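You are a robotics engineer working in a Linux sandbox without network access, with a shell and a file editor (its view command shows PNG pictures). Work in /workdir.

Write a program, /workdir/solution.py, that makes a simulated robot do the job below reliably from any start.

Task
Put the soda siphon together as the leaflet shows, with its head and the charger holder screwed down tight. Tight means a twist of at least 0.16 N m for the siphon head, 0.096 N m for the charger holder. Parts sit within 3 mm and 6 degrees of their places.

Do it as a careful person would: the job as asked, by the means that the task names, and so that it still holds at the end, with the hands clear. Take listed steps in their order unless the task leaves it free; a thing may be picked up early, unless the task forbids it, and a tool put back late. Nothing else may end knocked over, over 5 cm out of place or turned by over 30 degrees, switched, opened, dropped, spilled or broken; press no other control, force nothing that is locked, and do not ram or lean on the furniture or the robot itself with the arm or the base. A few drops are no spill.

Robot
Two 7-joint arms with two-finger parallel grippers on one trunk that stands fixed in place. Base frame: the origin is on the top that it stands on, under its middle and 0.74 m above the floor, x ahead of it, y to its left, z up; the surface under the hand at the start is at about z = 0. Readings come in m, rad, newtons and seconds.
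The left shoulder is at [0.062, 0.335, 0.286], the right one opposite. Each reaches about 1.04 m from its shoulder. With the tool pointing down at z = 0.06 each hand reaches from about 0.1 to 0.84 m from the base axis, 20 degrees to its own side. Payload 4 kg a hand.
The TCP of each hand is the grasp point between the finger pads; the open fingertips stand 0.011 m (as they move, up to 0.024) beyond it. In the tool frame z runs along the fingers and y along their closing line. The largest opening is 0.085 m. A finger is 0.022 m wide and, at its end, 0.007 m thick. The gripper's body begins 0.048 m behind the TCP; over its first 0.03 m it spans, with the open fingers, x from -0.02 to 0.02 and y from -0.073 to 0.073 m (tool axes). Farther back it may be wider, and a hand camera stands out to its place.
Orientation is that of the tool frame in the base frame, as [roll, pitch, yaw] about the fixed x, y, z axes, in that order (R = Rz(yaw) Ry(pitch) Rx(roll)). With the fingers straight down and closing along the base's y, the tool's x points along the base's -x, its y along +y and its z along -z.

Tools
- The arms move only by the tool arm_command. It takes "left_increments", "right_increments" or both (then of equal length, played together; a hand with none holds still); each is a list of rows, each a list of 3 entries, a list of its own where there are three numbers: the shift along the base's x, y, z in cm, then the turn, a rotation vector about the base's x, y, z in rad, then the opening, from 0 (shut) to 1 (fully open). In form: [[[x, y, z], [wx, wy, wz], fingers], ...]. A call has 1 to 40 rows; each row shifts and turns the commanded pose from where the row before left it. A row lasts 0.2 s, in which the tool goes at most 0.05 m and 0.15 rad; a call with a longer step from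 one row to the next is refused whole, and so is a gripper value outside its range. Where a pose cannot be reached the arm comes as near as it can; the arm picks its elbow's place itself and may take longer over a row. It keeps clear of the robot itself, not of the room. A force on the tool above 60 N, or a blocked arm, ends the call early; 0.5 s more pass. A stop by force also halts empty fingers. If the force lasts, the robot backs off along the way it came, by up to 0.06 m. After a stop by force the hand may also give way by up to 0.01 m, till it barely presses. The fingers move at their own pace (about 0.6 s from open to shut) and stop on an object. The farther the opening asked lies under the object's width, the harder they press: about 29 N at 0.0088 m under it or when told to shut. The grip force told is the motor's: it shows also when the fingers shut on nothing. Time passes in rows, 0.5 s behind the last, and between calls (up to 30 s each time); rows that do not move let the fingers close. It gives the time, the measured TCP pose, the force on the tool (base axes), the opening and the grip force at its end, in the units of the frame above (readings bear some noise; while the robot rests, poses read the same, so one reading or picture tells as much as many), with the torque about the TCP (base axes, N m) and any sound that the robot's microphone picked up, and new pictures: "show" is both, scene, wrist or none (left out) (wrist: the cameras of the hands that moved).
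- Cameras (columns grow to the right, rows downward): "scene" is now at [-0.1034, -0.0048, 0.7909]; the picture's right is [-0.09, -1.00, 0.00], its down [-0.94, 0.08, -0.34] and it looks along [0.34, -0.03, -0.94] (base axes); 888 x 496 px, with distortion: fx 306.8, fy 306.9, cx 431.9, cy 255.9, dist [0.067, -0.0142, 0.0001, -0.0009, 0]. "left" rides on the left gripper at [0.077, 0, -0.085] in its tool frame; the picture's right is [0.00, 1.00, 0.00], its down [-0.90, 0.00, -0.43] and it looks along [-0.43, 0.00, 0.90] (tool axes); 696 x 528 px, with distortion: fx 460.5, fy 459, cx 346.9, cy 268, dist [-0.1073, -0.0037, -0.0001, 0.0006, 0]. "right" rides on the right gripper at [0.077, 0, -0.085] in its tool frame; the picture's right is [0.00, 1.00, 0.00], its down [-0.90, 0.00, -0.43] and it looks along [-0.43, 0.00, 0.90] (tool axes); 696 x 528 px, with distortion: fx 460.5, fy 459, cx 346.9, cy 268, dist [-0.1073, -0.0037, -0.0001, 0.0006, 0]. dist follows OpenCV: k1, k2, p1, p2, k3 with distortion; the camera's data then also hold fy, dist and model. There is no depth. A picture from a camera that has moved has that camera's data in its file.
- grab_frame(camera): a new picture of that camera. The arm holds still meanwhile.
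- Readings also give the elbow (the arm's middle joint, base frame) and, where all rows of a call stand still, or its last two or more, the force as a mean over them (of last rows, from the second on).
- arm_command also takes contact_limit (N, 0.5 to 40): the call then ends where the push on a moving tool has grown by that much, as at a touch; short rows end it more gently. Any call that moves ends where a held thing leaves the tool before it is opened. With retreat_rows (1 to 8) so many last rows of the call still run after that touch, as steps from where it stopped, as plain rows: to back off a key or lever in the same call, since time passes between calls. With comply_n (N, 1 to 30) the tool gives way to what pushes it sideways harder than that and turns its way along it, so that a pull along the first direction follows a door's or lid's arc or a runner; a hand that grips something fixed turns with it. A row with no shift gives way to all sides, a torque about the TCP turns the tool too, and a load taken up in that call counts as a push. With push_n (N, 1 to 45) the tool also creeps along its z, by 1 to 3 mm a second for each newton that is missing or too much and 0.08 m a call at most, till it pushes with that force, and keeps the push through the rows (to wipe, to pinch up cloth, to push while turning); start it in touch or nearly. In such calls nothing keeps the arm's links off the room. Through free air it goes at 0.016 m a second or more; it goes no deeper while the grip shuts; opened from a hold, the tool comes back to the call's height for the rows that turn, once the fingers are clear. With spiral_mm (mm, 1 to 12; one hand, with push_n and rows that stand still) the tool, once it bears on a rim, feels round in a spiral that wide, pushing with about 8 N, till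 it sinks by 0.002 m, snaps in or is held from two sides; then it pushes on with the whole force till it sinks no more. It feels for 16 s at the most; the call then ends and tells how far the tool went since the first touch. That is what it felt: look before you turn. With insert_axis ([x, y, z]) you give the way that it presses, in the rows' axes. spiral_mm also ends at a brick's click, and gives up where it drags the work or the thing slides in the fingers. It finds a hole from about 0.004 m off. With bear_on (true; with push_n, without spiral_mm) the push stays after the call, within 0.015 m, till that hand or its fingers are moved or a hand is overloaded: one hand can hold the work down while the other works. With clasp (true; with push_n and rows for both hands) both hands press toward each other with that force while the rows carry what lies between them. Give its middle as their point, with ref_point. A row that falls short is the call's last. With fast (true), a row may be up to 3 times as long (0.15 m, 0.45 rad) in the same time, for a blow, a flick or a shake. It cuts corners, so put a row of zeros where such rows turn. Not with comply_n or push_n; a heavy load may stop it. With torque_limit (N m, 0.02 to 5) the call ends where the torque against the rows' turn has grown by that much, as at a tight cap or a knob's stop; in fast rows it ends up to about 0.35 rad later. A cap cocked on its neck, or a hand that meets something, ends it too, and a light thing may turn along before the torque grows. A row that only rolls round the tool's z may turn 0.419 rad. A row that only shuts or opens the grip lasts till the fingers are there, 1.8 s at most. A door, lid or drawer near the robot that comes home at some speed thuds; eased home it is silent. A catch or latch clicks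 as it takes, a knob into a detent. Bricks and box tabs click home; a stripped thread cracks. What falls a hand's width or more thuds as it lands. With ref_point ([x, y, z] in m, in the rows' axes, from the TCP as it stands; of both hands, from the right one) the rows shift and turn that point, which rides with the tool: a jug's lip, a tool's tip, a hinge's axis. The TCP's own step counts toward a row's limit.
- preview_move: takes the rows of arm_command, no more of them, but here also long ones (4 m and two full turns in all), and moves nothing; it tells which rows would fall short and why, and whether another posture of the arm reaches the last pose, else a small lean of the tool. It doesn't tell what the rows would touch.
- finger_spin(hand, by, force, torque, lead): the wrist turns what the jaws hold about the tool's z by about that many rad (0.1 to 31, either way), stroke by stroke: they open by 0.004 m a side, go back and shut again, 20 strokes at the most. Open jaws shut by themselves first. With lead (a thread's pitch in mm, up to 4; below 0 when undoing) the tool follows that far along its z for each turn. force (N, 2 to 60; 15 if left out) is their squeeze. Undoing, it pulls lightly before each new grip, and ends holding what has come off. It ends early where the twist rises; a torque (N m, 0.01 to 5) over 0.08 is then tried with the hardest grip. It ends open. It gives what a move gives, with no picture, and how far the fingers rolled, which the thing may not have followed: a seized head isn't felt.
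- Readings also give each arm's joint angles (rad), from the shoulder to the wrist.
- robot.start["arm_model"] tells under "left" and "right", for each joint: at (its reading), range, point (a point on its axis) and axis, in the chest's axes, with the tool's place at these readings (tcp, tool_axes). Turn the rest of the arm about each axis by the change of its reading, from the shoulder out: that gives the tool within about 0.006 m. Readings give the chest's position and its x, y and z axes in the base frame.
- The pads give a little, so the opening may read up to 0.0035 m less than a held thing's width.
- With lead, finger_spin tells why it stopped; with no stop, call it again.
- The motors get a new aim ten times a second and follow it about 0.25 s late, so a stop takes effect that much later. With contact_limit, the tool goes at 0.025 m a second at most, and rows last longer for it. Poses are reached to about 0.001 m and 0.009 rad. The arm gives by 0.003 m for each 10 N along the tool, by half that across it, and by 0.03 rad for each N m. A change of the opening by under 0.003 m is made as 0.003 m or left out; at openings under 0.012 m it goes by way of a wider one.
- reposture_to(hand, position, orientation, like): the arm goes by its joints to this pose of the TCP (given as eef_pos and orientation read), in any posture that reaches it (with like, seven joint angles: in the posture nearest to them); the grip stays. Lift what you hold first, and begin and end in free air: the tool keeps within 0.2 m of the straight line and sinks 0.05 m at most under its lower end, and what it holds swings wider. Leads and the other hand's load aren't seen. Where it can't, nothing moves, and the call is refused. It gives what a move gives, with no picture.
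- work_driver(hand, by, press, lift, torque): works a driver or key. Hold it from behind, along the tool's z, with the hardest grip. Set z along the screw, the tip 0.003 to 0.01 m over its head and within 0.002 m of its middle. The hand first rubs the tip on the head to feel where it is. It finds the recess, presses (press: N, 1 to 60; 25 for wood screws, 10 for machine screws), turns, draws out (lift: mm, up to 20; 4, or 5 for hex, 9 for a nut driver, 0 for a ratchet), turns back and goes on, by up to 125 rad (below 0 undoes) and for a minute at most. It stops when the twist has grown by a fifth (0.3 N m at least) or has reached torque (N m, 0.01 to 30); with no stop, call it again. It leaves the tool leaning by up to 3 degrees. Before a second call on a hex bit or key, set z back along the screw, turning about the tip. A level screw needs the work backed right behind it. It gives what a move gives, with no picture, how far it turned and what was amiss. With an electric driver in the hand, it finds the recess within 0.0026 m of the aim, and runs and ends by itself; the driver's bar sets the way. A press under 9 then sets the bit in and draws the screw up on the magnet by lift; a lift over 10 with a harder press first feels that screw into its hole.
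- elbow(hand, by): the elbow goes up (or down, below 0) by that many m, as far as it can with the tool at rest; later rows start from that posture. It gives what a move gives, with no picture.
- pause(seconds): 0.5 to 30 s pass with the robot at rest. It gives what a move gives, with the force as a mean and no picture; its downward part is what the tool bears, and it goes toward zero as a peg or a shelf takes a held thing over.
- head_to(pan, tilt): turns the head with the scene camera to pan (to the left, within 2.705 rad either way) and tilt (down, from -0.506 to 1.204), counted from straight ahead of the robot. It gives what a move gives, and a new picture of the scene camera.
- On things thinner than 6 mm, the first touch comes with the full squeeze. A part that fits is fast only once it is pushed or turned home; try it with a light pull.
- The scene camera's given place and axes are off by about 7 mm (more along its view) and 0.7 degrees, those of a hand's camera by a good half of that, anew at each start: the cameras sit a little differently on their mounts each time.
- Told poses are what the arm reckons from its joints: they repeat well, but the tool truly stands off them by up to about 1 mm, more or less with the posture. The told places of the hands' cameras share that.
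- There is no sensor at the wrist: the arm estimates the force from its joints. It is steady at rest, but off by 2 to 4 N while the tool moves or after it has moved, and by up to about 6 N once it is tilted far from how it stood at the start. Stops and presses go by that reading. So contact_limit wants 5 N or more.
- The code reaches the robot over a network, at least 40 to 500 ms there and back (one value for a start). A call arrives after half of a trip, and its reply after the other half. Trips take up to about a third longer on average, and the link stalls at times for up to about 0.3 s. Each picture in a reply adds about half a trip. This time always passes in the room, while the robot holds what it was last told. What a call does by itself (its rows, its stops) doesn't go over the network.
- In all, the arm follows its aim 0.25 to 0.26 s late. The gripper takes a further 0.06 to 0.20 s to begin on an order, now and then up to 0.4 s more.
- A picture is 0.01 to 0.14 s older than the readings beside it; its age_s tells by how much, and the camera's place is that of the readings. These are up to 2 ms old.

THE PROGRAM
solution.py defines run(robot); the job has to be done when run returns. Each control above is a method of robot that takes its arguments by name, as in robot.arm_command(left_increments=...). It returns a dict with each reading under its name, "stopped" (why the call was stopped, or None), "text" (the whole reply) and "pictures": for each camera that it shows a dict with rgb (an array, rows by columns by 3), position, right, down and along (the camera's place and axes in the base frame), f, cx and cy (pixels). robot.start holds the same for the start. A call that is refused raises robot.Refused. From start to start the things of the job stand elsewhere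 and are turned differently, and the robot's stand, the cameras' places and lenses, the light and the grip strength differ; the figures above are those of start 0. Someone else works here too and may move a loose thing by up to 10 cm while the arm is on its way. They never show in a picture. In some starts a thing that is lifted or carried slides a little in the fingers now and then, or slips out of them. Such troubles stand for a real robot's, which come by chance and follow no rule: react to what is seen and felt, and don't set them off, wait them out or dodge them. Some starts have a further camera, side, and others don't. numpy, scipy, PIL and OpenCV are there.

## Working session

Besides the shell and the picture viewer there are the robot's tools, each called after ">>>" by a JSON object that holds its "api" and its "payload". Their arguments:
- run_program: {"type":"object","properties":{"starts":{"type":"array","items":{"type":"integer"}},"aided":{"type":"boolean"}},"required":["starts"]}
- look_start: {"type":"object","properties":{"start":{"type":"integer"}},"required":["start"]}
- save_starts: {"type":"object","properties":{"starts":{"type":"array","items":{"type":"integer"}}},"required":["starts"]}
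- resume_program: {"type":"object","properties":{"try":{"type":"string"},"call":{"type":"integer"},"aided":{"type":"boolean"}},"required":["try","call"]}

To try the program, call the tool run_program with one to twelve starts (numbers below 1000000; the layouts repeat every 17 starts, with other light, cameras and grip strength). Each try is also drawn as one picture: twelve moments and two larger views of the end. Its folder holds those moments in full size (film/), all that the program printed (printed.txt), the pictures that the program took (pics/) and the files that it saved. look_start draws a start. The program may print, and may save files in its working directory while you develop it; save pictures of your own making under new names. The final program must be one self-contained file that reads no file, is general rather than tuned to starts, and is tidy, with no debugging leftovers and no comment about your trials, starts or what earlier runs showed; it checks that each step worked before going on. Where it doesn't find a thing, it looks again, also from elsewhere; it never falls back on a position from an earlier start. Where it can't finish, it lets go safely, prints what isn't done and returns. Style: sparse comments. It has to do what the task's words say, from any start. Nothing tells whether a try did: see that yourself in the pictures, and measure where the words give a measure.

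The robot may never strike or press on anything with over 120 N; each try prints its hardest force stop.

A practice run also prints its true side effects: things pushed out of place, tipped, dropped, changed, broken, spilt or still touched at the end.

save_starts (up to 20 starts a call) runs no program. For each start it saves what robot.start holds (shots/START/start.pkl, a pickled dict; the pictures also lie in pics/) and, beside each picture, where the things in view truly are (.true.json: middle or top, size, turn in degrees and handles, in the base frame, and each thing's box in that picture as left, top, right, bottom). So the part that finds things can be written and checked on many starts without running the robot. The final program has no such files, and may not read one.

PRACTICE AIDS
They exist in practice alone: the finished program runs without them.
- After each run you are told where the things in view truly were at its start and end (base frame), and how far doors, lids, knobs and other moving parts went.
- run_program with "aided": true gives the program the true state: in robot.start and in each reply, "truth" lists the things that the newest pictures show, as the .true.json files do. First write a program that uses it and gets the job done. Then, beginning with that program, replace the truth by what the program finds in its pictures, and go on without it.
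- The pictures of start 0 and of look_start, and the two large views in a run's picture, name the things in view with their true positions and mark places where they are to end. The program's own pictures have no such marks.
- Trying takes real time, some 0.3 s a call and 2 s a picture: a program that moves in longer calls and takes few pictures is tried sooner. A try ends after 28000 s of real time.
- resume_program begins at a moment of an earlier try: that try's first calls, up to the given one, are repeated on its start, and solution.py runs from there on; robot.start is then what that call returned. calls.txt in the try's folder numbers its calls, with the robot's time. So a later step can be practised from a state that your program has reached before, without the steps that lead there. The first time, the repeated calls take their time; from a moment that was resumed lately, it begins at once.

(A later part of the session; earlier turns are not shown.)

```bash
cd /workdir; cat src/90_job.py; cat dev/dbg.py dev/x2.py dev/off.py dev/build.sh dev/sb.sh
```

```text
# ---------------------------------------------------------------- the job

# What each part goes onto, and heights of its lower end over the bottle's foot: where it first meets something,
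# where it enters its fit, where it comes to rest, and where it is screwed down to; then its pitch and twist.
Place = namedtuple('Place', 'onto top rim rest tight pitch twist', defaults=(None, None, None))
PLACES = {
    COLLAR: Place(BOTTLE, 0.162, 0.162, 0.13),
    SLEEVE: Place(BOTTLE, 0.162, 0.162, 0.12),
    TUBE: Place(SLEEVE, 0.17, 0.17, 0.016),
    SEAL: Place(TUBE, 0.18, 0.18, 0.17),
    HEAD: Place(BOTTLE, 0.18, 0.162, 0.155, 0.146, 0.003, 0.16),
    CHARGER: Place(HEAD, 0.224, 0.224, 0.198),
    HOLDER: Place(HEAD, 0.263, 0.224, 0.217, 0.208, 0.002, 0.096),
}
WORK_SPOT = np.array([0.31, 0.0])


class Misplaced(Setback):
    """A part is on the bottle, but not in its place."""


def upright(height, like):
    """A pose on the bottle's axis, turned about it like another."""
    return Pose(height * UP, np.eye(3)).spun_like(like)


class Job(Worker):
    def __init__(self, robot):
        super().__init__(robot)
        self.seated, self.done = set(), set()

    def awkwardness(self, spots):
        """How badly a place suits two hands working on the bottle."""
        return 12 * np.maximum(np.linalg.norm((spots[..., :2] - WORK_SPOT) * [1, 0.7], axis=-1) - 0.03, 0)

    def ready_bottle(self):
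        """Sees to it that the bottle stands squarely where both hands can work on it."""
        bench = self.bench
        self.find(BOTTLE)
        if BOTTLE in bench.loose:
            pose = bench.loose[BOTTLE]
            if self.awkwardness(pose.p) < 1.1 and pose.axis[2] > 0.999 and abs(bench.off_board(pose.p)) > BOTTLE.radius - 0.004:
                return
            self.pick(BOTTLE)
        self.put_down(self.hand_with(BOTTLE), self.awkwardness)

    def hand_with(self, kind):
        return next((hand for hand, held in self.held.items() if held.kind is kind), None)

    def bring(self, kind, hand):
        """Carries a part over the bottle. Returns the plan, or None if it can't be fitted as it is held."""
        bench, body, place, (_, grasp, held) = self.bench, self.body, PLACES[kind], self.held[hand]
        bottle, room, plans = bench.loose[BOTTLE], bench.room(), []
        for spin in np.arange(16) * np.pi / 8:
            way = [bottle @ Pose(z * UP, turn(spin * UP)) @ held.inv() for z in (place.top + 0.035, place.rim, place.rest)]
            way.append(way[-1].along(-0.05))
            if clearance(room, way, hand_balls(grasp.width + 0.006)).min() > -0.001 and way[0].axis[2] < 0.05:
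                plans.append(Plan(self.penalty(hand, way[0]), hand, way))
        plan = body.choose(plans, room)
        if plan:
            if (body.aim[hand] @ held).p[2] < 0.08:
                self.move(hand, body.aim[hand].along(-0.04).shifted(0.06 * UP), step=0.02)
            self.go(plan)
        return plan

    def watch(self, hand, point, way=()):
        """Brings the other hand's camera to see a point from the side. Returns the hands that have it in view."""
        bench, body, watcher = self.bench, self.body, OTHER[hand]
        room = bench.room() + body.taken(hand, body.joints(hand), way)
        own = unit(((body.pose(hand) @ MOUNT).p - point) * [1, 1, 0])
        side = NORTH if watcher == 'left' else -NORTH

        def dislike(back):
            return 2 * (back @ own) ** 2 + 3 * max(back @ own, 0) ** 2 + 1.5 * max(0.6 - back @ side, 0)
        for _ in range(3):
            plans = self.viewpoints(point, 0.24, (1.2, 1.0, 0.8), [watcher], room, bench.clutter(BOTTLE) + body.screen(hand), dislike)
            plan = body.choose(plans, room, alone=False)
            if plan is None:
                break
            with suppress(Blocked):
                self.go(plan, alone=False)
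                self.open_wide(watcher)
                return [hand, watcher]
        body.travel(watcher, body.parked(watcher), bench.room())
        return [hand]

    def measure(self, kind, hands):
        """Measures the held part and what it is to go onto. Returns the part's pose and the middle of the opening for it."""
        bench, hand, onto = self.bench, hands[0], PLACES[kind].onto
        shots = [self.shot(camera) for camera in hands]
        self.check_hold(hand, shots[0])
        tool = shots[0].tool
        part = tool @ self.held[hand].pose
        if not bench.locate(shots, kind.shape.at(part)):
            self.forget(BOTTLE, shots[-1])
        under = bench.pose(onto)
        if onto is not BOTTLE:
            found = bench.inspect(onto, shots, play=0.0005, tilt=0.005, cover=kind.shape.at(part))
            if found.support > 0.4 and np.linalg.norm((found.pose.map(onto.height * UP) - under.map(onto.height * UP))[:2]) < 0.002:
                under = found.pose
        if len(shots) > 1:
            part = bench.triangulate(kind, part, shots[0].eye.p, shots[1])
            self.hold(hand, self.held[hand]._replace(pose=tool.inv() @ part))
        return part, under.map(onto.height * UP)

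    def line_up(self, kind, hands, height, aside=np.zeros(3)):
        """Sets the held part squarely over its place, at a height. Returns how far off it was."""
        part, mouth = self.measure(kind, hands)
        bottle = self.bench.loose[BOTTLE]
        square = part if kind.ring and angle_between(part.axis, bottle.axis) < 0.05 else bottle
        goal = Pose(mouth + aside + (height - bottle.unmap(mouth)[2]) * bottle.axis, square.R).spun_like(part)
        self.move(hands[0], goal @ self.held[hands[0]].pose.inv(), step=0.008)
        return np.linalg.norm(bottle.R.T[:2] @ (goal.p - part.p))

    def lower(self, kind, hands, height):
        """Lowers the lined-up part into its place. Returns whether it got there."""
        body, hand, place, bottle = self.body, hands[0], PLACES[kind], self.bench.loose[BOTTLE]
        for goal in [place.rim - 0.006] * (place.rim - place.rest > 0.009) + [place.rest]:
            end = body.aim[hand].shifted((goal - height - 0.001 * (goal == place.rest)) * bottle.axis)
            if height - goal < 0.015 or not body.line(hand, end.shifted(0.006 * bottle.axis), step=0.004, contact_limit=6):
                body.line(hand, end, step=0.0015, contact_limit=6)
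            part, _ = self.measure(kind, hands)
            height = self.bench.loose[BOTTLE].unmap(part.p)[2]
            if height > goal + 0.0035 or angle_between(part.axis, bottle.axis) > 0.12:
                return False
        return True

    def draw_out(self, hand, height):
        """Lifts the held part straight up till its lower end is at a height over the bottle's foot."""
        body = self.body
        rise = height + BOARD_TOP - (body.pose(hand) @ self.held[hand].pose).p[2]
        if rise > 0:
            body.line(hand, body.aim[hand].shifted(rise * UP), step=0.008)

    def seat(self, kind, hand):
        bench, place = self.bench, PLACES[kind]
        plan = self.bring(kind, hand)
        if plan is None:
            self.put_down(hand)
            raise Setback(f'the {kind.name} needs another grip')
        try:
            self.line_up(kind, [hand], place.top + 0.02)
            hands = self.watch(hand, bench.loose[BOTTLE].map(place.rim * UP), plan.way)
            if place.top > place.rim:
                self.line_up(kind, hands, place.top + 0.005)
            for attempt in range(6):
                aside = 0.0008 * heading(1.6 * attempt) * (attempt > 1)
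                for gap in (0.01, 0.006, 0.004, 0.003, 0.003):
                    if self.line_up(kind, hands, place.rim + gap, aside) < 0.0006 and gap < 0.005:
                        break
                if self.lower(kind, hands, place.rim + gap):
                    break
                self.draw_out(hand, place.rim + 0.012)
            else:
                self.failed.append((hand, plan.way[0]))
                raise Setback(f'the {kind.name} does not go in')
        except Setback:
            if self.gripping(hand):
                self.draw_out(hand, place.top + 0.03)
            raise
        self.leave_on_bottle(hand)
        self.verify(kind, [self.shot(camera) for camera in hands])

    def leave_on_bottle(self, hand):
        kind = self.held[hand].kind
        pose = self.bench.loose[BOTTLE].inv() @ self.let_go(hand)
        self.bench.mounted[kind] = upright(PLACES[kind].rest, pose)

    def verify(self, kind, shots):
        """Sees whether a part that was let go over the bottle is in its place, is stuck higher up or is gone."""
        bench, place = self.bench, PLACES[kind]
        pose = bench.mounted.pop(kind)
        located = bench.locate(shots, kind.shape.at(bench.loose[BOTTLE] @ pose))
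        bench.mounted[kind] = pose
        if not located:
            self.forget(BOTTLE, shots[-1])
        lowest = place.tight or place.rest
        starts = [upright(z, pose) for z in np.arange(lowest - 0.002, place.rest + 0.004, 0.002)]
        found = bench.inspect(kind, shots, starts, tilt=0.03)
        if found.support < 0.5 or found.colour < 0.35:
            tilts = [np.eye(3)] + [turn(0.2 * heading(a)) for a in np.arange(4) * np.pi / 2 if kind is not TUBE]
            starts = [upright(z, pose) @ Pose(np.zeros(3), tilt @ turn(spin * UP)) for z in np.arange(lowest, place.top + 0.008, 0.004)
                      for tilt in tilts for spin in (np.arange(12) * np.pi / 6 if kind is HEAD else (0,))]
            found = max(found, bench.inspect(kind, shots, starts, play=0.005, tilt=0.2), key=lambda found: found.merit)
        if found.support < 0.35 or found.colour < 0.35:
            self.forget(kind, shots[-1])
        bench.mounted[kind] = pose = bench.loose[BOTTLE].inv() @ found.pose
        top = pose.map(kind.height * UP)
        if not lowest - 0.004 < top[2] - kind.height < place.rest + 0.0025 or pose.axis[2] < np.cos(0.09) or np.hypot(*top[:2]) > 0.004:
            raise Misplaced(f'the {kind.name} is not in its place')
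        bench.mounted[kind] = upright(np.clip(pose.p[2], lowest, place.rest), pose)
        self.seated.add(kind)

    def plan_screwing(self, kind):
        """Plans for one hand to steady the bottle and for the other to take the part from above."""
        bench, body, pairs = self.bench, self.body, []
        holds = body_grasps((80, 85, 90, -85), (0.07, 0.09, 0.1, 0.108))
        gaps = clearance(SWEEP, [grasp.tool for grasp in holds], hand_balls(0.06)).min(axis=1)
        holds = self.grasp_plans(BOTTLE, [grasp for grasp, gap in zip(holds, gaps) if gap > 0.01], HANDS)
        tops = [Grasp(kind, side, 0, 0, 0.02) for side in np.arange(12) * np.pi / 6]
        for hand in HANDS:
            turning = body.choose(self.grasp_plans(kind, tops, [hand]), bench.room())
            if turning:
                on = turning.way[-1]
                rolls = [on.turned(turn(a * UP), on.p) for a in np.arange(1, 6) * np.pi / 3]
                taken = body.taken(hand, turning.posture, [*turning.way, *rolls])
                plans = [plan for plan in holds if plan.hand != hand and clearance(taken, plan.way[1:], hand_balls(SPAN)).min() > 0.015]
                steadying = body.choose(plans, bench.room() + taken)
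                if steadying:
                    pairs.append((steadying, turning))
        if not pairs:
            raise Setback(f'no way to hold the bottle and turn the {kind.name}')
        return min(pairs, key=lambda pair: pair[0].cost + pair[1].cost)

    def height_on_thread(self, kind, hand):
        """Looks at the part between the open fingers, notes how it sits now, and returns its height."""
        bench, place = self.bench, PLACES[kind]
        spins = np.arange(24) * np.pi / 12 if kind is HEAD else (0,)
        starts = [Pose(z * UP, turn(spin * UP)) for z in np.arange(place.tight, place.rest + 0.001, 0.003) for spin in spins]
        found = bench.inspect(kind, [self.shot(hand)], starts, tilt=0.01)
        if found.support < 0.3:
            self.seated.discard(kind)
            raise Setback(f'the {kind.name} is not between the fingers')
        pose = bench.loose[BOTTLE].inv() @ found.pose
        bench.mounted[kind] = upright(pose.p[2], pose)
        return pose.p[2]

    def spin(self, kind, hand, turns):
        body, place = self.body, PLACES[kind]
        reply = body.call('finger_spin', hand=hand, by=2 * np.pi * turns, force=25, torque=2 * place.twist + 0.3 * (turns < 0),
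                          lead=1000 * place.pitch * np.sign(turns))
        body.aim[hand], body.asked[hand] = body.pose(hand), body.opening(hand)
        return reply['stopped']

    def run_down(self, kind, hand):
        """Turns the part till the twist stops it twice running. One that stays high on its thread is undone again."""
        body, place, stops = self.body, PLACES[kind], 0
        height = self.height_on_thread(kind, hand)
        depth = height - body.pose(hand).p[2]
        for _ in range(12):
            stops = stops + 1 if self.spin(kind, hand, 1) else 0
            height = self.height_on_thread(kind, hand)
            if stops == 2 or height - body.pose(hand).p[2] > depth + 0.005:
                break
        if height > place.tight + 0.0045:
            self.seated.discard(kind)
            self.spin(kind, hand, -0.5 - max(place.rest - height, 0) / place.pitch)
            raise Setback(f'the {kind.name} does not go down its thread')
        if stops < 2:
            raise Setback(f'the {kind.name} does not get tight')

    def screw(self, kind):
        bench, place = self.bench, PLACES[kind]
        steadying, turning = self.plan_screwing(kind)
        self.reach(BOTTLE, steadying)
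        self.squeeze(steadying)
        try:
            self.reach(kind, turning, alone=False)
            try:
                self.run_down(kind, turning.hand)
            finally:
                self.back_out(turning)
        finally:
            self.back_out(steadying)
        self.look_over(kind)
        if bench.mounted[kind].p[2] > place.tight + 0.002:
            raise Setback(f'the {kind.name} is not fully down')
        bench.mounted[kind] = upright(place.tight, bench.mounted[kind])

    def look_over(self, kind):
        """Checks a part on the bottle from two sides."""
        self.seated.discard(kind)
        top = self.bench.loose[BOTTLE].map(PLACES[kind].rim * UP)
        self.verify(kind, [self.shot(self.view(top, [hand], (1.0, 0.8, 0.6), 0.28)) for hand in HANDS])

    def fit_part(self, kind):
        bench = self.bench
        self.ready_bottle()
        if kind in bench.mounted and kind not in self.seated:
            with suppress(Misplaced):
                self.look_over(kind)
        if kind not in self.seated:
            self.find(kind)
            self.seat(kind, self.hand_with(kind) or self.pick(kind))
        if PLACES[kind].twist:
            self.screw(kind)
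        self.done.add(kind)

    def recover(self):
        """Opens a hand that has lost its part. A part lost over the bottle is looked for there first."""
        bench = self.bench
        for hand, (kind, _, held) in list(self.held.items()):
            if not self.gripping(hand):
                lost = (self.body.pose(hand) @ held).p
                if BOTTLE in bench.loose and np.linalg.norm((lost - bench.loose[BOTTLE].p)[:2]) < 0.03:
                    self.leave_on_bottle(hand)
                else:
                    bench.lost[kind] = self.let_go(hand).p

    def persist(self, step, *arguments, patience=20):
        """Does a step, and after a setback does it again."""
        while True:
            try:
                return step(*arguments)
            except (Setback, self.body.robot.Refused) as trouble:
                patience -= 10 if isinstance(trouble, Lost) else 1
                self.recover()
                if patience <= 0:
                    raise

    def assemble(self):
        self.persist(self.survey, patience=3)
        for kind in self.missing():
            with suppress(Setback):
                self.find(kind)
        for kind in PLACES:
            self.persist(self.fit_part, kind)

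    def withdraw(self):
        """Puts down what is still held and takes both hands away."""
        body, refusals = self.body, (Setback, self.body.robot.Refused)
        for hand in list(self.held):
            with suppress(*refusals):
                self.put_down(hand)
            if hand in self.held:
                body.line(hand, body.aim[hand].shifted(-body.aim[hand].p[2] * UP), step=0.01, contact_limit=6)
                self.let_go(hand)
        for hand in HANDS * bool(self.bench):
            with suppress(*refusals):
                self.persist(self.park, hand, patience=3)


def run(robot):
    job = Job(robot)
    try:
        job.assemble()
    except (Setback, robot.Refused) as trouble:
        print(f'Stopped: {trouble}.')
    finally:
        job.withdraw()
        left = [kind.name for kind in PLACES if kind not in job.done]
        print(f'Not done: {", ".join(left)}.' if left else 'The siphon is put together, with head and charger holder tight.')

import pickle,time,sys
np.set_printoptions(precision=3,suppress=True,linewidth=170)
_N=[0]; _fit=fit; _LOG=[]
def _overlay(shot,shapes,middle,half,size=360,others=Shape()):
    c=shot.project(middle); z=size/(2*half); M=np.array([[z,0,size/2-z*c[0]],[0,z,size/2-z*c[1]]])
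    im=cv2.warpAffine((255*(np.clip(shot.rgb,0,255)/255)**0.8).astype(np.uint8),M,(size,size),flags=cv2.INTER_CUBIC)
    for sh,col in zip(shapes,[(255,0,255),(0,255,255),(255,255,0)]*5):
        uv=shot.outline(sh,middle,others,pixels=max(1.5,7/z))[1]
        for u in uv@M[:,:2].T+M[:,2]: cv2.circle(im,(int(round(u[0]*16)),int(round(u[1]*16))),12,col,-1,cv2.LINE_AA,4)
    return im
def _save(tag,shot,shapes,middle,r):
    _N[0]+=1; im=_overlay(shot,shapes,middle,r/shot.pixel_size(middle)); cv2.putText(im,f'{_N[0]} {tag}',(4,14),0,0.45,(255,255,0),1,cv2.LINE_AA)
    cv2.imwrite(f'ov_{_N[0]:03d}.jpg',im[...,::-1])
def _wrap(cls,name,after=None,before=None):
    f=getattr(cls,name)
    def g(self,*a,**k):
        if before: before(self,*a,**k)
        r=f(self,*a,**k)
        if after: after(self,r,*a,**k)
        return r
    setattr(cls,name,g)
def _shot(self,r,camera): self._last=r; self.bench and setattr(self.bench,'_last',r)
_wrap(Worker,'shot',_shot)
def _track(self,r,kind,shot,*a):
    p=self.loose[kind]; _save(f'track {kind.name} {r and round(r*1000,1)}',shot,[self.shape(kind).at(p)],p.map(kind.body.middle),kind.body.bound*1.4)
_wrap(Bench,'track',_track)
def _hold(self,r,hand,shot):
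    k,g,h=self.held[hand]; p=shot.tool@h
    if VERB[0] or not r: print('   held',k.name,r,h.map([0,0,k.band.mean()])*1000,np.degrees(np.arctan2(h.axis[0],-h.axis[2])).round(1),np.degrees(h.axis[1]).round(1),'w',self.body.opening(hand),self.body.reading[hand+'_finger_force'])
    if not getattr(self,'_meas',0): _save(f'held {k.name} {r}',shot,[k.shape.at(p)],p.map(k.body.middle*0.3),max(0.04,k.body.bound*1.2))
_wrap(Worker,'check_hold',_hold)
def _reach(self,kind,plan,*a,**k): g=plan.grasp; print('  reach',kind.name,plan.hand,'lean',np.degrees(g.lean).round(),'beyond',g.beyond,'spare',g.spare,'cost',round(plan.cost,1),'t',self.body.reading['clock'])
_wrap(Worker,'reach',None,_reach)
def _locate(self,r,shots,*a): self._shots=shots; self._sup=_SUP[0]
def _tri(self,r,kind,pose,eye,shot): self._tri=((r.p-pose.p)@unit(pose.p-eye)*1000,_SUP[0])
_wrap(Bench,'triangulate',_tri)
_SUP=[0]
def fit(*a,**k):
    r=_fit(*a,**k); _SUP[0]=r.support; return r
_wrap(Bench,'locate',_locate)
def _m0(self,*a): self._meas=1
def _m1(self,r,kind,hands):
    self._meas=0; B=self.bench; part,mouth=r; b=B.loose[BOTTLE]
    d=b.R.T@(part.p-mouth)*1000
    print(f'    meas {kind.name} n{len(hands)} off {d[0]:.2f} {d[1]:.2f} z {b.unmap(part.p)[2]*1000:.1f} tilt {np.degrees(angle_between(part.axis,b.axis)):.2f} sup {B._sup:.2f} {_SUP[0]:.2f} tri {B._tri[0] if len(hands)>1 else 0:.1f} bz {b.p[2]*1000:.1f} mouth {(b.unmap(mouth)*1000).round(1)} F',self.body.force(hands[0]),'t',self.body.reading['clock'])
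    for s in B._shots: _save(f'meas {kind.name}',s,[kind.shape.at(part),B.shape(BOTTLE).at(b)],mouth+0.005*UP,0.05)
_wrap(Job,'measure',_m1,_m0)
def _insp(self,r,kind,shots,*a,**k):
    if k.get('cover'): return
    p=self.loose[BOTTLE].inv()@r.pose; print(f'    inspect {kind.name}',((p.map(kind.height*UP)-kind.height*UP)*1000).round(1),f'col {r.colour:.2f}',f'tilt {np.degrees(angle_between(p.axis,UP)):.1f} spin {np.degrees(np.arctan2(p.R[1,0],p.R[0,0])):.0f} sup {r.support:.2f}')
    for s in shots: _save(f'insp {kind.name}',s,[kind.shape.at(r.pose),self.things(kind)],r.pose.map(kind.height*UP*0.8),0.06)
_wrap(Bench,'inspect',_insp)
def _watch(self,r,hand,point,*a):
    if len(r)>1:
        e=(self.body.pose(r[1])@MOUNT).p-point; o=(self.body.pose(hand)@MOUNT).p-point
        print('   watch',r[1],'slant',np.degrees(angle_between(e,UP)).round(),'across',np.degrees(angle_between(e*[1,1,0],o*[1,1,0])).round(),'t',self.body.reading['clock'])
    else: print('   watch NONE')
_wrap(Job,'watch',_watch)
def _line(self,r,hand,goal,*a,**k):
    if VERB[0]:
        p=self.pose(hand); print('      line',hand[0],'err',((p.p-goal.p)*1000).round(2),(rotvec(p.R@goal.R.T)*1000).round(1),r,'F',self.force(hand),'M',self.reading[hand+'_moment'],'w',self.opening(hand),self.reading[hand+'_finger_force'],'t',self.reading['clock'])
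VERB=[0]
def _spin(self,r,kind,hand,turns,**k): print('   spin',turns,r,self.body.reading.get('fingers rolled'),self.body.reading.get('strokes'),'tcp',self.body.pose(hand).p,self.body.reading.get('sound'),'t',self.body.reading['clock'])
_wrap(Job,'spin',_spin)
_wrap(Body,'line',_line)
_CALLS=[0]
def _count(self,*a,**k): _CALLS[0]+=1
_wrap(Body,'call',_count); _wrap(Worker,'picture',_count)
def dump(job,tag):
    pickle.dump(({q.name:(p.p,p.R) for q,p in job.bench.loose.items()},{q.name:(p.p,p.R) for q,p in job.bench.mounted.items()},(job.bench.board.p,job.bench.board.R),{h:(m.p,m.R) for h,m in job.mount.items()},job.gains,{h:(job.body.aim[h].p,job.body.aim[h].R) for h in HANDS},job.body.asked,job.body.robot.start['arm_model'] and {k:v for k,v in job.body.robot.start.items() if k not in('pictures','truth')}),open(f'state_{tag}.pkl','wb')); print('DUMP',tag,job.body.reading['clock'],'calls',_CALLS[0])
def restore(robot,run,tag):
    import glob
    K={k.name:k for k in KINDS}; l,m,b,mo,g,aim,asked,st=pickle.load(open(glob.glob(f'/workdir/runs/{run}*/state_{tag}.pkl')[0],'rb'))
    now={k:v for k,v in robot.start.items() if k!='arm_model'}; robot.start=st; job=Job(robot); job.body.reading.update(now); job.bench=Bench(Pose(*b),job.body.frame)
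    job.bench.loose={K[k]:Pose(*v) for k,v in l.items()}; job.bench.mounted={K[k]:Pose(*v) for k,v in m.items()}
    job.mount={h:Pose(*v) for h,v in mo.items()}; job.gains=g; job.body.aim={h:Pose(*v) for h,v in aim.items()}; job.body.asked=asked
    job.seated=set(job.bench.mounted); job.done=set(job.seated)
    return job

import traceback
_JOB=[None]
_fp=Job.fit_part
def _fit_part(self,kind):
    _JOB[0]=self
    try: _fp(self,kind)
    except Exception as e:
        print('SETBACK',type(e).__name__,str(e)[:200],'t',self.body.reading['clock'],'calls',_CALLS[0],[f.name for f in traceback.extract_tb(e.__traceback__)][2:]); raise
    dump(self,kind.name)
Job.fit_part=_fit_part
def _spot(self,r,kinds,shots,*a,**k): print('   spot',[(q.name,(self.loose[q].map(q.body.middle)).round(3).tolist(),round(float(self.loose[q].axis[2]),2)) if q in self.loose else q.name+'?' for q in kinds])
_wrap(Bench,'spot',_spot)
def _snd(self,r,name,**k):
    if r.get('sound') or r.get('stopped') and name!='finger_spin': print('      !',name,r.get('stopped'),'sound',r.get('sound'),'t',r['clock'])
_wrap(Body,'call',_snd)
_run=run
def run(robot):
    _run(robot)
    print(' '*1500)
import os; os.environ['OMP_NUM_THREADS']=os.environ['OPENBLAS_NUM_THREADS']='1'
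import pickle,glob,time,json,sys
from sol import *
np.set_printoptions(precision=3,suppress=True,linewidth=170)
K={k.name:k for k in KINDS}
class Mock:
    class Refused(Exception): pass
    def __init__(self,start):
        self.start=start; self.r={k:v for k,v in self.start.items() if k not in('pictures','arm_model')}; self.r['stopped']=None
        self.arm={h:Arm(self.start,h) for h in HANDS}; self.n=0
    def set(self,h,q):
        p=self.arm[h].pose(q); self.r[h+'_joint angles']=list(q); self.r[h+'_eef_pos']=list(p.p); self.r[h+'_orientation']=list(Rotation.from_matrix(p.R).as_euler('xyz'))
    def reposture_to(self,hand,position,orientation,like):
        self.r['clock']+=1+np.abs(np.array(like)-self.r[hand+'_joint angles']).max()*1.5; self.n+=1
        self.set(hand,np.array(like)); return dict(self.r)
    def arm_command(self,**k):
        for h in HANDS:
            for sh,w,g in k.get(h+'_increments',()):
                q=np.array(self.r[h+'_joint angles']); p=self.arm[h].pose(q)
                self.set(h,self.arm[h].settle(q[None],Pose(p.p+np.array(sh)/100,turn(w)@p.R))[0][0]); self.r[h+'_opening']=g*SPAN
        return dict(self.r)
def load(run,tag,blind=True):
    l,m,b,mo,g,aim,asked,st=pickle.load(open(glob.glob(f'/workdir/runs/{run}*/state_{tag}.pkl')[0],'rb'))
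    job=Job(Mock(st)); job.bench=Bench(Pose(*b),job.body.frame)
    job.bench.loose={K[k]:Pose(*v) for k,v in l.items()}; job.bench.mounted={K[k]:Pose(*v) for k,v in m.items()}
    job.mount={h:Pose(*v) for h,v in mo.items()}; job.gains=g; job.seated=set(job.bench.mounted); job.done=set(job.seated)
    for h in HANDS: job.body.robot.set(h,job.body.parked(h))
    job.body.reading.update(job.body.robot.r); job.body.aim={h:job.body.pose(h) for h in HANDS}
    if blind:
        job.look_at=lambda *a:None; job.shot=lambda *a:None; job.check_hold=lambda *a:True; job.gripping=lambda h:True
        job.squeeze=lambda plan:job.body.grip(plan.hand,plan.grasp.width)
    return job
def pic(path):
    d=json.load(open(path[:-4]+'.json')); d['rgb']=cv2.imread(path)[...,::-1].copy(); return d
#!/bin/bash
cd /workdir; cat src/*.py > dev/sol.py
cat dev/sol.py "$@" > solution.py
#!/bin/bash
# setbacks per start
for d in /workdir/runs/$1*; do echo "== $(basename $d): $(grep -c meas $d/printed.txt) meas; $(grep -E '^(Not done|The siphon)' $d/printed.txt)"; grep -E 'SETBACK|  ! |Error|NONE' $d/printed.txt | grep -v 'changed by as much' | cut -c1-${2:-170} | sed 's/ t [0-9.]* calls/ c/' | uniq -c | head -${3:-12}; done
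```

```bash
cd /workdir; dev/sb.sh 021 200; ls runs/021_start101 | head -30; ls runs/021_start101/pics | head; cat dev/ovs.py dev/t1.py dev/vis.py
```

```text
== 021_start100: 46 meas; The siphon is put together, with head and charger holder tight.
      1 SETBACK Blocked no clear way for the left arm c 193 ['pick', 'g', 'reach', 'go', 'travel', 'route']
      1 SETBACK Setback the holder needs another grip c 328 ['seat']
== 021_start101: 91 meas; The siphon is put together, with head and charger holder tight.
      1 SETBACK Setback the fingers missed the collar c 67 ['pick', 'squeeze']
      1 SETBACK Setback the collar is not where it was c 70 ['pick', 'g', 'reach', 'look_at', 'forget']
      1 SETBACK Setback the tube does not go in c 291 ['seat']
== 021_start102: 14 meas; Not done: sleeve, tube, seal, head, charger, holder.
      1 SETBACK Setback the collar is not where it was c 41 ['pick', 'g', 'reach', 'look_at', 'forget']
      1 SETBACK Blocked no clear way for the right arm c 84 ['pick', 'g', 'reach', 'go', 'travel', 'route']
      1 SETBACK Setback the sleeve is not where it was c 131 ['seat', 'verify', 'forget']
      1 SETBACK Lost the sleeve is not to be found c 241 ['find']
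      1 SETBACK Setback the sleeve is not where it was c 323 ['pick', 'g', 'reach', 'look_at', 'forget']
      1 SETBACK Lost the sleeve is not to be found c 430 ['find']
== 021_start103: 48 meas; The siphon is put together, with head and charger holder tight.
      1       ! arm_command stopped in row 5 (left hand): the held thing left the tool; the commanded pose is now the measured one sound None t 309.2
      1 SETBACK Setback the left hand stopped: stopped in row 5 (left hand): the held thing left the tool; the commanded pose is now the measured one c 207 ['seat', 'bring', 'move']
== 021_start104: 25 meas; Not done: seal, head, charger, holder.
      1 SETBACK Setback the bottle is not where it was c 37 ['ready_bottle', 'pick', 'g', 'reach', 'look_at', 'forget']
      1 SETBACK Setback the seal is not where it was c 216 ['seat', 'verify', 'forget']
      1 SETBACK Lost the seal is not to be found c 338 ['find']
      1 SETBACK Lost the seal is not to be found c 460 ['find']
== 021_start105: 52 meas; Not done: head, charger, holder.
      1 SETBACK Setback the collar is not where it was c 42 ['pick', 'g', 'reach', 'look_at', 'forget']
      1 SETBACK Setback the sleeve is not where it was c 91 ['pick', 'g', 'reach', 'look_at', 'forget']
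      1 SETBACK Setback the bottle is not where it was c 247 ['seat', 'line_up', 'g', 'measure', 'forget']
      1 SETBACK Setback the bottle is not where it was c 256 ['seat', 'line_up', 'g', 'measure', 'forget']
      1 SETBACK Setback the bottle is not where it was c 266 ['seat', 'line_up', 'g', 'measure', 'forget']
      1 SETBACK Setback the bottle is not where it was c 275 ['seat', 'line_up', 'g', 'measure', 'forget']
      1 SETBACK Setback the bottle is not where it was c 284 ['seat', 'line_up', 'g', 'measure', 'forget']
      1 SETBACK Setback the bottle is not where it was c 293 ['seat', 'line_up', 'g', 'measure', 'forget']
      1 SETBACK Setback the bottle is not where it was c 302 ['seat', 'line_up', 'g', 'measure', 'forget']
      1 SETBACK Setback the bottle is not where it was c 312 ['seat', 'line_up', 'g', 'measure', 'forget']
      1 SETBACK Setback the bottle is not where it was c 323 ['seat', 'line_up', 'g', 'measure', 'forget']
      1 SETBACK Setback the bottle is not where it was c 334 ['seat', 'line_up', 'g', 'measure', 'forget']
== 021_start106: 76 meas; The siphon is put together, with head and charger holder tight.
      1       ! arm_command stopped in row 4 (left hand): the held thing left the tool; the commanded pose is now the measured one sound None t 91.1
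      1 SETBACK Setback the left hand stopped: stopped in row 4 (left hand): the held thing left the tool; the commanded pose is now the measured one c 49 ['seat', 'bring', 'move']
      1 SETBACK Setback the seal is not where it was c 235 ['seat', 'verify', 'forget']
== 021_start107: 50 meas; The siphon is put together, with head and charger holder tight.
== 021_start108: 44 meas; Not done: holder.
      1 SETBACK Setback the seal is not where it was c 172 ['pick', 'g', 'reach', 'look_at', 'forget']
     20 SETBACK Setback no place to put the holder down c 342 ['seat', 'put_down']
== 021_start109: 52 meas; The siphon is put together, with head and charger holder tight.
      1       ! arm_command stopped in row 4 (left hand): the held thing left the tool; the commanded pose is now the measured one sound None t 168.1
      1 SETBACK Setback the left hand stopped: stopped in row 4 (left hand): the held thing left the tool; the commanded pose is now the measured one c 102 ['seat', 'bring', 'move']
      1       ! arm_command stopped in row 2 (left hand): the held thing left the tool; the commanded pose is now the measured one sound None t 624.6
      1 SETBACK Setback the left hand stopped: stopped in row 2 (left hand): the held thing left the tool; the commanded pose is now the measured one c 351 ['seat', 'bring', 'move']
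      1       ! reposture_to stopped (left hand): the held thing left the tool; the commanded pose is now the measured one sound None t 669.7
      1 SETBACK Setback stopped (left hand): the held thing left the tool; the commanded pose is now the measured one c 373 ['seat', 'bring', 'go', 'travel', 'swing_to']
      1       ! reposture_to stopped (left hand): the held thing left the tool; the commanded pose is now the measured one sound None t 708.7
      1 SETBACK Setback stopped (left hand): the held thing left the tool; the commanded pose is now the measured one c 393 ['seat', 'bring', 'go', 'travel', 'swing_to']
== 021_start110: 45 meas; The siphon is put together, with head and charger holder tight.
== 021_start111: 40 meas; Not done: holder.
     20 SETBACK Setback no place to put the holder down c 324 ['seat', 'put_down']
calls.txt
film
film.png
ov_001.jpg
ov_002.jpg
ov_003.jpg
ov_004.jpg
ov_005.jpg
ov_006.jpg
ov_007.jpg
ov_008.jpg
ov_009.jpg
ov_010.jpg
ov_011.jpg
ov_012.jpg
ov_013.jpg
ov_014.jpg
ov_015.jpg
ov_016.jpg
ov_017.jpg
ov_018.jpg
ov_019.jpg
ov_020.jpg
ov_021.jpg
ov_022.jpg
ov_023.jpg
ov_024.jpg
ov_025.jpg
ov_026.jpg
ov_027.jpg
000_left.json
000_left.png
000_right.json
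000_right.png
000_scene.json
000_scene.png
000_side.json
000_side.png
001_scene.json
001_scene.png
import sys,glob,cv2,numpy as np
# ovs.py run:a-b run:a-b ...
ims=[]
for arg in sys.argv[1:]:
    run,rs=arg.split(':'); d=sorted(glob.glob(f'/workdir/runs/{run}*'))[0]
    for r in rs.split(','):
        a,b=(r.split('-')+[r])[:2]
        ims+=[cv2.imread(f'{d}/ov_{i:03d}.jpg') for i in range(int(a),int(b)+1)]
ims=[i for i in ims if i is not None]; cols=min(5,len(ims))
while len(ims)%cols: ims.append(ims[0]*0)
cv2.imwrite('/workdir/pics/a.png',np.vstack([np.hstack(ims[i:i+cols]) for i in range(0,len(ims),cols)]))
from off import *
for run in ('021_start108','021_start111'):
    job=load(run,'charger'); B=job.bench; body=job.body
    print(B.loose[HOLDER].p,B.loose[HOLDER].axis)
    h=job.pick(HOLDER); g=job.held[h].grasp; print(h,np.degrees(g.lean),g.beyond,g.side,body.aim[h].axis,body.joints(h))
    plans=job.resting_places(h,lambda s:0); print(len(plans))
    from collections import Counter; c=Counter()
    room, clutter, balls = B.room(), B.clutter(), body.balls(h)
    for plan in plans[:300]:
        high, over, end = plan.way
        across = [high.toward(over, share) for share in np.linspace(0, 1, 13)]
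        gaps = clearance(clutter, [*across, end], balls).min(axis=1)
        c[(bool((gaps[2:] > 0.012).all()), bool(gaps[1] > min(gaps[0], 0.012) - 0.001), bool(clearance(B.floor(), across[1:], balls).min() > 0.003), body.follow(h, [*across, end, end.along(-0.05)], room, start=body.joints(h))[0] is not None)]+=1
    print(c)
from sol import *
import pickle, glob, os, time
np.set_printoptions(precision=2,suppress=True,linewidth=170)
def L(f): return pickle.load(open(f,'rb'))
NAMES={'siphon bottle':'bottle','neck collar':'collar','level sleeve':'sleeve','riser tube':'tube','rubber seal':'seal','siphon head':'head','soda charger':'charger','charger holder':'holder'}
def overlay(shot,shapes,middle,half=None,zoom=4,others=Shape(),size=400,gamma=0.75):
    c=shot.project(middle); half=half or 50
    z=size/(2*half); M=np.array([[z,0,size/2-z*c[0]],[0,z,size/2-z*c[1]]])
    im=cv2.warpAffine((255*(np.clip(shot.rgb,0,255)/255)**gamma).astype(np.uint8),M,(size,size),flags=cv2.INTER_CUBIC)
    for sh,col in zip(shapes,[(255,0,255),(0,255,255),(255,255,0)]*5):
        uv=shot.outline(sh,middle,others,pixels=max(1.5,7/z))[1]
        for u in uv@M[:,:2].T+M[:,2]: cv2.circle(im,(int(round(u[0]*16)),int(round(u[1]*16))),14,col,-1,cv2.LINE_AA,4)
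    return im
def tile(ims,cols,f='/workdir/pics/a.png'):
    ims=list(ims)
    while len(ims)%cols: ims.append(ims[0]*0)
    cv2.imwrite(f,np.vstack([np.hstack(ims[i:i+cols]) for i in range(0,len(ims),cols)])[...,::-1])
def label(im,t): cv2.putText(im,t,(4,14),0,0.45,(255,255,0),1,cv2.LINE_AA); return im
KIND={k.name:k for k in KINDS}
def mounts(): return {k:Pose(*v) for k,v in L('/workdir/dev/mounts.pkl').items()}
def mkshot(p,M):
    h=p['hand']; tool=told_eye(p)@MOUNT.inv()
    return Shot(p,tool@M,finger_screen(p['read'][h+'_opening']).at(tool),tool)
def shots_of(s,pat,M):
    out=[]
    for f in sorted(glob.glob(f'/workdir/data/{s}/{pat}.pkl')):
        p=L(f); sh=mkshot(p,M[s,p['hand']]); sh.hand=p['hand']; sh.file=f; out.append(sh)
    return out
def truth(s): return {NAMES.get(n,n):t for n,t in L(f'/workdir/data/{s}/scene.pkl')['truth'].items()}
def saveposes(P): pickle.dump({k:(v.p,v.R) for k,v in P.items()},open('/workdir/dev/poses.pkl','wb'))
def loadposes(): return {k:Pose(*v) for k,v in L('/workdir/dev/poses.pkl').items()}
```

```bash
cd /workdir; for s in 100 103 107 109 110; do echo == $s; grep -E 'meas|reach|watch' runs/021_start$s/printed.txt | sed -E 's/ bz .* F/ F/; s/ t [0-9.]+$//' | cut -c1-110 | awk '/meas/{printf "%s %s %s,%s z%s t%s s%s/%s tri%s | ", $2,$3,$5,$6,$8,$10,$12,$13,$15; next}{print ""; print}' ; done | cut -c1-600 | head -120
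```

```text
== 100

  reach collar right lean 0.0 beyond 0.0 spare 0.02 cost 0.7
collar n1 -0.11,-0.02 z196.2 t0.22 s0.75/0.75 tri0.0 | 
   watch left slant 69.0 across 131.0
collar n2 0.45,0.46 z181.3 t0.34 s0.69/0.66 tri1.1 | collar n2 -0.08,0.12 z172.0 t0.88 s0.71/0.63 tri1.4 | collar n2 0.16,0.39 z168.4 t1.03 s0.70/0.59 tri1.4 | collar n2 -0.09,0.48 z156.3 t0.64 s0.71/0.63 tri1.2 | collar n2 -0.36,0.20 z130.5 t0.87 s0.73/0.58 tri0.4 | 
  reach sleeve right lean 0.0 beyond 0.0 spare 0.02 cost 1.0
sleeve n1 0.16,0.12 z196.6 t0.32 s0.75/0.75 tri0.0 | 
   watch left slant 69.0 across 128.0
sleeve n2 0.25,0.34 z181.4 t0.58 s0.67/0.64 tri1.1 | sleeve n2 0.05,0.13 z172.1 t0.21 s0.69/0.66 tri0.7 | sleeve n2 0.25,0.35 z167.9 t0.35 s0.70/0.69 tri0.5 | sleeve n2 0.91,0.63 z156.3 t0.63 s0.70/0.64 tri0.2 | sleeve n2 0.42,0.31 z119.8 t0.36 s0.70/0.38 tri1.0 | 
  reach tube left lean 0.0 beyond 0.0 spare 0.02 cost 0.4
tube n1 1.02,-1.18 z205.7 t0.55 s0.69/0.67 tri0.0 | 
   watch right slant 69.0 across 67.0
tube n2 -0.45,-0.82 z189.9 t0.40 s0.69/0.84 tri0.1 | tube n2 -0.24,0.01 z180.0 t0.09 s0.69/0.84 tri0.6 | tube n2 -0.16,-0.37 z176.3 t0.09 s0.68/0.83 tri0.1 | tube n2 1.80,-1.62 z161.3 t1.52 s0.69/0.44 tri3.2 | tube n2 -1.44,-0.09 z16.7 t0.17 s0.66/0.00 tri0.0 | 
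  reach seal left lean 45.0 beyond 0.0078 spare 0.02 cost 2.1
seal n1 0.12,-0.09 z214.1 t0.46 s0.49/0.60 tri0.0 | 
   watch right slant 69.0 across 114.0
seal n2 1.15,0.82 z199.9 t1.78 s0.57/0.67 tri-1.7 | seal n2 -0.22,-0.61 z189.3 t1.30 s0.55/0.72 tri-1.3 | seal n2 -0.54,-0.56 z185.7 t1.53 s0.55/0.76 tri-1.5 | seal n2 -0.61,-0.74 z183.4 t2.07 s0.55/0.69 tri-0.6 | seal n2 -0.52,-0.80 z182.4 t1.57 s0.55/0.64 tri-0.1 | seal n2 -0.76,-0.56 z173.8 t0.73 s0.59/0.79 tri-0.4 | seal n2 -0.63,-0.86 z170.3 t0.72 s0.58/0.80 tri0.4 | 
  reach head left lean 60.0 beyond 0.0043 spare 0.02 cost 4.8

SETBACK Blocked no clear way for the left arm t 311.2 calls 193 ['pick', 'g', 'reach', 'go', 'travel', 'route'

  reach head right lean 45.0 beyond 0.0035 spare 0.02 cost 5.3
head n1 -0.24,0.05 z215.1 t0.94 s0.56/0.56 tri0.0 | 
   watch left slant 69.0 across 88.0
head n2 -1.03,-1.05 z199.2 t0.48 s0.56/0.40 tri0.1 | head n2 -0.05,0.11 z184.6 t0.03 s0.61/0.47 tri-0.1 | head n2 0.10,0.03 z172.6 t0.16 s0.64/0.46 tri-0.2 | head n2 -0.17,0.22 z168.3 t0.15 s0.68/0.49 tri-0.3 | head n2 1.09,-0.69 z154.7 t0.71 s0.68/0.51 tri0.0 | 
  reach bottle left lean 80.0 beyond 0.008 spare 0.025 cost 7.7

  reach head right lean 0.0 beyond 0 spare 0.02 cost 0.4

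  reach charger right lean 12.0 beyond 0.0 spare 0.02 cost 0.9
charger n1 -1.30,-0.05 z259.0 t0.44 s0.61/0.57 tri0.0 | 
   watch left slant 69.0 across 91.0
charger n2 0.08,0.35 z243.4 t0.42 s0.55/0.68 tri0.8 | charger n2 0.33,0.19 z234.0 t0.61 s0.56/0.76 tri0.4 | charger n2 -0.03,0.23 z229.6 t0.06 s0.56/0.78 tri0.7 | charger n2 -0.05,0.45 z218.2 t0.21 s0.55/0.78 tri0.5 | charger n2 1.30,-1.11 z196.4 t2.91 s0.56/0.20 tri2.4 | 
  reach holder right lean 110.0 beyond 0.0 spare 0.009 cost 8.2

  reach holder right lean 45.0 beyond 0.0035 spare 0.02 cost 2.8
holder n1 -0.27,1.30 z297.7 t0.24 s0.71/0.69 tri0.0 | 
   watch left slant 69.0 across 107.0
holder n2 -0.72,0.18 z282.4 t0.24 s0.54/0.62 tri0.7 | holder n2 -0.10,0.28 z267.3 t0.39 s0.53/0.64 tri1.1 | holder n2 -0.17,1.05 z233.6 t0.47 s0.49/0.68 tri1.5 | holder n2 -0.16,0.73 z229.9 t0.27 s0.49/0.68 tri1.4 | holder n2 -0.15,0.65 z227.7 t0.36 s0.50/0.70 tri1.7 | holder n2 -0.47,0.67 z227.1 t0.16 s0.50/0.70 tri1.5 | holder n2 0.10,-0.13 z216.2 t0.39 s0.52/0.76 tri1.2 | 
  reach bottle left lean 80.0 beyond 0.008 spare 0.025 cost 7.7

  reach holder right lean 0.0 beyond 0 spare 0.02 cost 0.4
== 103

  reach collar right lean 12.0 beyond 0.0023 spare 0.02 cost 2.6
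collar n1 0.53,-0.40 z196.9 t0.16 s0.72/0.72 tri0.0 | 
   watch left slant 57.0 across 158.0
collar n2 -0.17,0.05 z182.1 t0.31 s0.76/0.79 tri0.7 | collar n2 0.25,-0.22 z172.2 t0.45 s0.77/0.76 tri1.2 | collar n2 -0.19,0.06 z168.3 t0.45 s0.77/0.79 tri0.8 | collar n2 -0.33,-0.31 z156.3 t0.34 s0.75/0.92 tri0.6 | collar n2 -0.10,0.16 z130.1 t0.37 s0.76/0.84 tri0.7 | 
  reach sleeve left lean 45.0 beyond 0.0078 spare 0.02 cost 2.0
sleeve n1 -0.63,-0.90 z196.2 t0.35 s0.68/0.68 tri0.0 | 
   watch right slant 69.0 across 105.0
sleeve n2 1.14,0.29 z182.7 t0.39 s0.66/0.38 tri-1.1 | sleeve n2 0.27,-0.01 z171.0 t0.78 s0.65/0.54 tri-0.2 | sleeve n2 0.88,-0.54 z168.1 t0.28 s0.66/0.59 tri-0.4 | sleeve n2 0.86,-0.49 z165.9 t0.33 s0.66/0.62 tri-0.5 | sleeve n2 0.87,-0.48 z164.9 t0.37 s0.66/0.62 tri-0.5 | sleeve n2 0.41,-0.62 z155.9 t0.14 s0.67/0.57 tri-0.5 | sleeve n2 0.11,-0.32 z119.8 t0.58 s0.74/0.56 tri0.6 | 
  reach tube left lean 0.0 beyond 0.0 spare 0.02 cost 0.4
tube n1 1.23,0.47 z206.1 t0.34 s0.72/0.70 tri0.0 | 
   watch right slant 57.0 across 67.0
tube n2 1.51,0.11 z190.8 t0.18 s0.73/0.83 tri1.4 | tube n2 1.46,-0.01 z180.0 t0.16 s0.71/0.83 tri0.9 | tube n2 0.42,0.01 z175.8 t0.16 s0.71/0.82 tri0.9 | tube n2 4.05,-0.92 z164.3 t1.27 s0.73/0.26 tri0.0 | tube n2 -0.36,-0.30 z14.8 t0.20 s0.71/0.00 tri0.0 | 
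  reach seal left lean 25.0 beyond 0.0046 spare 0.02 cost 2.2
seal n1 -0.54,-0.49 z214.2 t1.08 s0.64/0.72 tri0.0 | 
   watch right slant 69.0 across 113.0
seal n2 3.64,3.88 z203.8 t3.15 s0.63/0.67 tri-7.0 | seal n2 0.47,-0.53 z189.8 t0.69 s0.63/0.74 tri-4.2 | seal n2 0.34,-0.50 z185.8 t0.34 s0.63/0.71 tri-3.8 | seal n2 0.38,-0.52 z183.7 t0.70 s0.65/0.73 tri-3.9 | seal n2 0.41,-0.56 z182.7 t0.68 s0.64/0.74 tri-4.1 | seal n2 -0.61,-0.83 z173.7 t1.50 s0.67/0.75 tri-0.5 | seal n2 0.53,-1.54 z170.5 t1.35 s0.67/0.75 tri-0.4 | 
  reach head left lean 60.0 beyond 0.0095 spare 0.02 cost 2.7

      ! arm_command stopped in row 5 (left hand): the held thing left the tool; the commanded pose is now the 

SETBACK Setback the left hand stopped: stopped in row 5 (left hand): the held thing left the tool; the command

  reach head right lean -25.0 beyond 0.0046 spare 0.02 cost 1.6
head n1 0.23,-0.83 z215.4 t0.13 s0.81/0.81 tri0.0 | 
   watch left slant 69.0 across 79.0
head n2 -0.05,-0.24 z200.1 t0.31 s0.71/0.66 tri-0.2 | head n2 -0.66,0.13 z184.7 t0.13 s0.75/0.67 tri0.2 | head n2 -0.04,0.48 z171.8 t0.44 s0.77/0.65 tri0.4 | head n2 0.12,0.15 z168.2 t0.17 s0.78/0.67 tri0.6 | head n2 0.32,0.12 z154.4 t0.26 s0.82/0.68 tri0.6 | 
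  reach bottle left lean 80.0 beyond 0.008 spare 0.025 cost 7.9

  reach head right lean 0.0 beyond 0 spare 0.02 cost 0.3

  reach charger right lean 12.0 beyond 0.0 spare 0.02 cost 1.2
charger n1 -1.03,-1.54 z257.8 t1.22 s0.57/0.48 tri0.0 | 
   watch left slant 69.0 across 95.0
charger n2 -0.02,0.53 z244.3 t0.29 s0.59/0.73 tri0.1 | charger n2 0.25,0.53 z234.1 t0.39 s0.59/0.72 tri-0.3 | charger n2 0.20,0.24 z229.6 t0.29 s0.60/0.72 tri-0.9 | charger n2 0.60,0.38 z217.4 t1.26 s0.59/0.73 tri-0.4 | charger n2 2.86,0.23 z195.8 t4.55 s0.58/0.30 tri2.5 | 
  reach holder right lean 60.0 beyond 0.0095 spare 0.02 cost 2.9
holder n1 -1.27,1.70 z298.3 t0.29 s0.72/0.00 tri0.0 | 
   watch left slant 69.0 across 127.0
holder n2 0.84,-2.21 z283.4 t1.00 s0.68/0.59 tri-2.1 | holder n2 -0.44,-0.48 z266.6 t0.52 s0.66/0.70 tri-1.6 | holder n2 -0.16,-0.73 z234.4 t0.73 s0.60/0.72 tri-0.4 | holder n2 -0.32,0.10 z229.7 t0.29 s0.60/0.68 tri0.1 | holder n2 -0.18,-0.18 z216.4 t0.23 s0.62/0.66 tri0.8 | 
  reach bottle left lean 80.0 beyond 0.008 spare 0.025 cost 8.2

  reach holder right lean 0.0 beyond 0 spare 0.02 cost 0.8
== 107

  reach bottle right lean 25.0 beyond 0.0046 spare 0.02 cost 1.4

  reach collar right lean 0.0 beyond 0.0 spare 0.02 cost 0.8
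collar n1 0.24,-0.20 z196.4 t0.08 s0.68/0.68 tri0.0 | 
   watch left slant 69.0 across 61.0
collar n2 0.66,0.13 z182.1 t0.90 s0.64/0.69 tri-0.2 | collar n2 -0.05,0.74 z172.1 t0.95 s0.64/0.69 tri0.0 | collar n2 -0.03,0.59 z168.7 t1.12 s0.65/0.64 tri-0.1 | collar n2 0.31,0.79 z156.6 t1.53 s0.63/0.68 tri-0.1 | collar n2 1.06,1.06 z131.0 t0.23 s0.72/0.82 tri-0.8 | 
  reach sleeve right lean 35.0 beyond 0.0063 spare 0.02 cost 1.8
sleeve n1 0.75,1.46 z196.8 t0.34 s0.50/0.50 tri0.0 | 
   watch left slant 46.0 across 150.0
sleeve n2 0.59,-1.46 z183.3 t0.95 s0.61/0.49 tri-0.7 | sleeve n2 0.34,-0.25 z172.5 t0.34 s0.61/0.57 tri-0.5 | sleeve n2 0.25,0.10 z168.3 t0.25 s0.61/0.52 tri-0.6 | sleeve n2 0.42,0.17 z156.3 t0.22 s0.59/0.52 tri-0.4 | sleeve n2 0.36,-0.16 z120.3 t0.21 s0.62/0.55 tri-0.4 | 
  reach tube left lean 0.0 beyond 0.0 spare 0.02 cost 0.3
tube n1 -1.50,0.18 z205.7 t0.42 s0.71/0.72 tri0.0 | 
   watch right slant 69.0 across 73.0
tube n2 0.87,1.32 z192.6 t0.37 s0.65/0.86 tri-2.7 | tube n2 -0.17,0.65 z180.2 t0.16 s0.64/0.87 tri-1.9 | tube n2 -0.31,0.84 z175.6 t0.21 s0.64/0.87 tri-1.9 | tube n2 -0.28,0.69 z173.5 t0.20 s0.63/0.87 tri-1.8 | tube n2 -0.31,0.80 z172.6 t0.18 s0.64/0.87 tri-1.9 | tube n2 -0.11,0.55 z163.3 t0.33 s0.64/0.88 tri-1.7 | tube n2 -1.11,1.50 z13.9 t0.36 s0.61/0.00 tri0.0 | 
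  reach seal left lean 12.0 beyond 0.0023 spare 0.02 cost 1.3
seal n1 -1.05,-0.09 z213.4 t0.99 s0.58/0.71 tri0.0 | 
   watch right slant 69.0 across 58.0
seal n2 4.69,-3.07 z206.4 t0.86 s0.59/0.67 tri-9.4 | seal n2 -0.89,0.63 z190.3 t1.22 s0.59/0.69 tri-6.9 | seal n2 -0.99,0.68 z185.6 t1.68 s0.57/0.70 tri-6.7 | seal n2 -1.00,0.39 z184.1 t1.03 s0.57/0.71 tri-6.6 | seal n2 -1.20,0.78 z183.0 t1.24 s0.57/0.70 tri-6.9 | seal n2 -0.56,0.44 z174.0 t2.28 s0.58/0.74 tri-3.5 | seal n2 -0.21,0.06 z170.8 t0.96 s0.55/0.67 tri-1.6 | 
  reach head left lean 60.0 beyond 0.0095 spare 0.02 cost 3.8
head n1 1.22,-0.64 z214.4 t0.44 s0.73/0.73 tri0.0 | 
   watch right slant 57.0 across 109.0
head n2 -1.00,0.33 z199.7 t0.30 s0.58/0.46 tri0.3 | head n2 -1.57,0.46 z185.3 t0.88 s0.55/0.57 tri0.5 | head n2 -0.66,2.01 z170.7 t0.17 s0.60/0.65 tri-0.0 | head n2 -0.28,0.38 z167.6 t0.17 s0.63/0.64 tri0.1 | head n2 -0.46,-0.36 z154.8 t0.50 s0.66/0.65 tri-0.4 | 
  reach bottle right lean 80.0 beyond 0.008 spare 0.025 cost 8.0

  reach head left lean 0.0 beyond 0 spare 0.02 cost 0.5

  reach charger right lean 0.0 beyond 0.0 spare 0.02 cost 0.7
charger n1 -1.67,1.79 z258.1 t0.27 s0.57/0.51 tri0.0 | 
   watch left slant 69.0 across 101.0
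charger n2 0.90,0.66 z244.9 t0.35 s0.55/0.70 tri-0.8 | charger n2 -0.12,1.42 z234.9 t0.39 s0.54/0.73 tri-1.0 | charger n2 0.85,1.00 z230.1 t0.42 s0.54/0.61 tri-0.9 | charger n2 0.76,1.09 z227.9 t0.47 s0.53/0.64 tri-0.6 | charger n2 1.10,0.59 z227.3 t0.54 s0.53/0.66 tri-0.1 | charger n2 0.03,1.14 z219.2 t0.94 s0.53/0.65 tri-0.2 | charger n2 1.14,0.53 z196.0 t1.73 s0.52/0.67 tri2.0 | 
  reach holder right lean 60.0 beyond 0.0095 spare 0.02 cost 2.9
holder n1 -0.89,3.30 z297.3 t0.45 s0.59/0.00 tri0.0 | 
```

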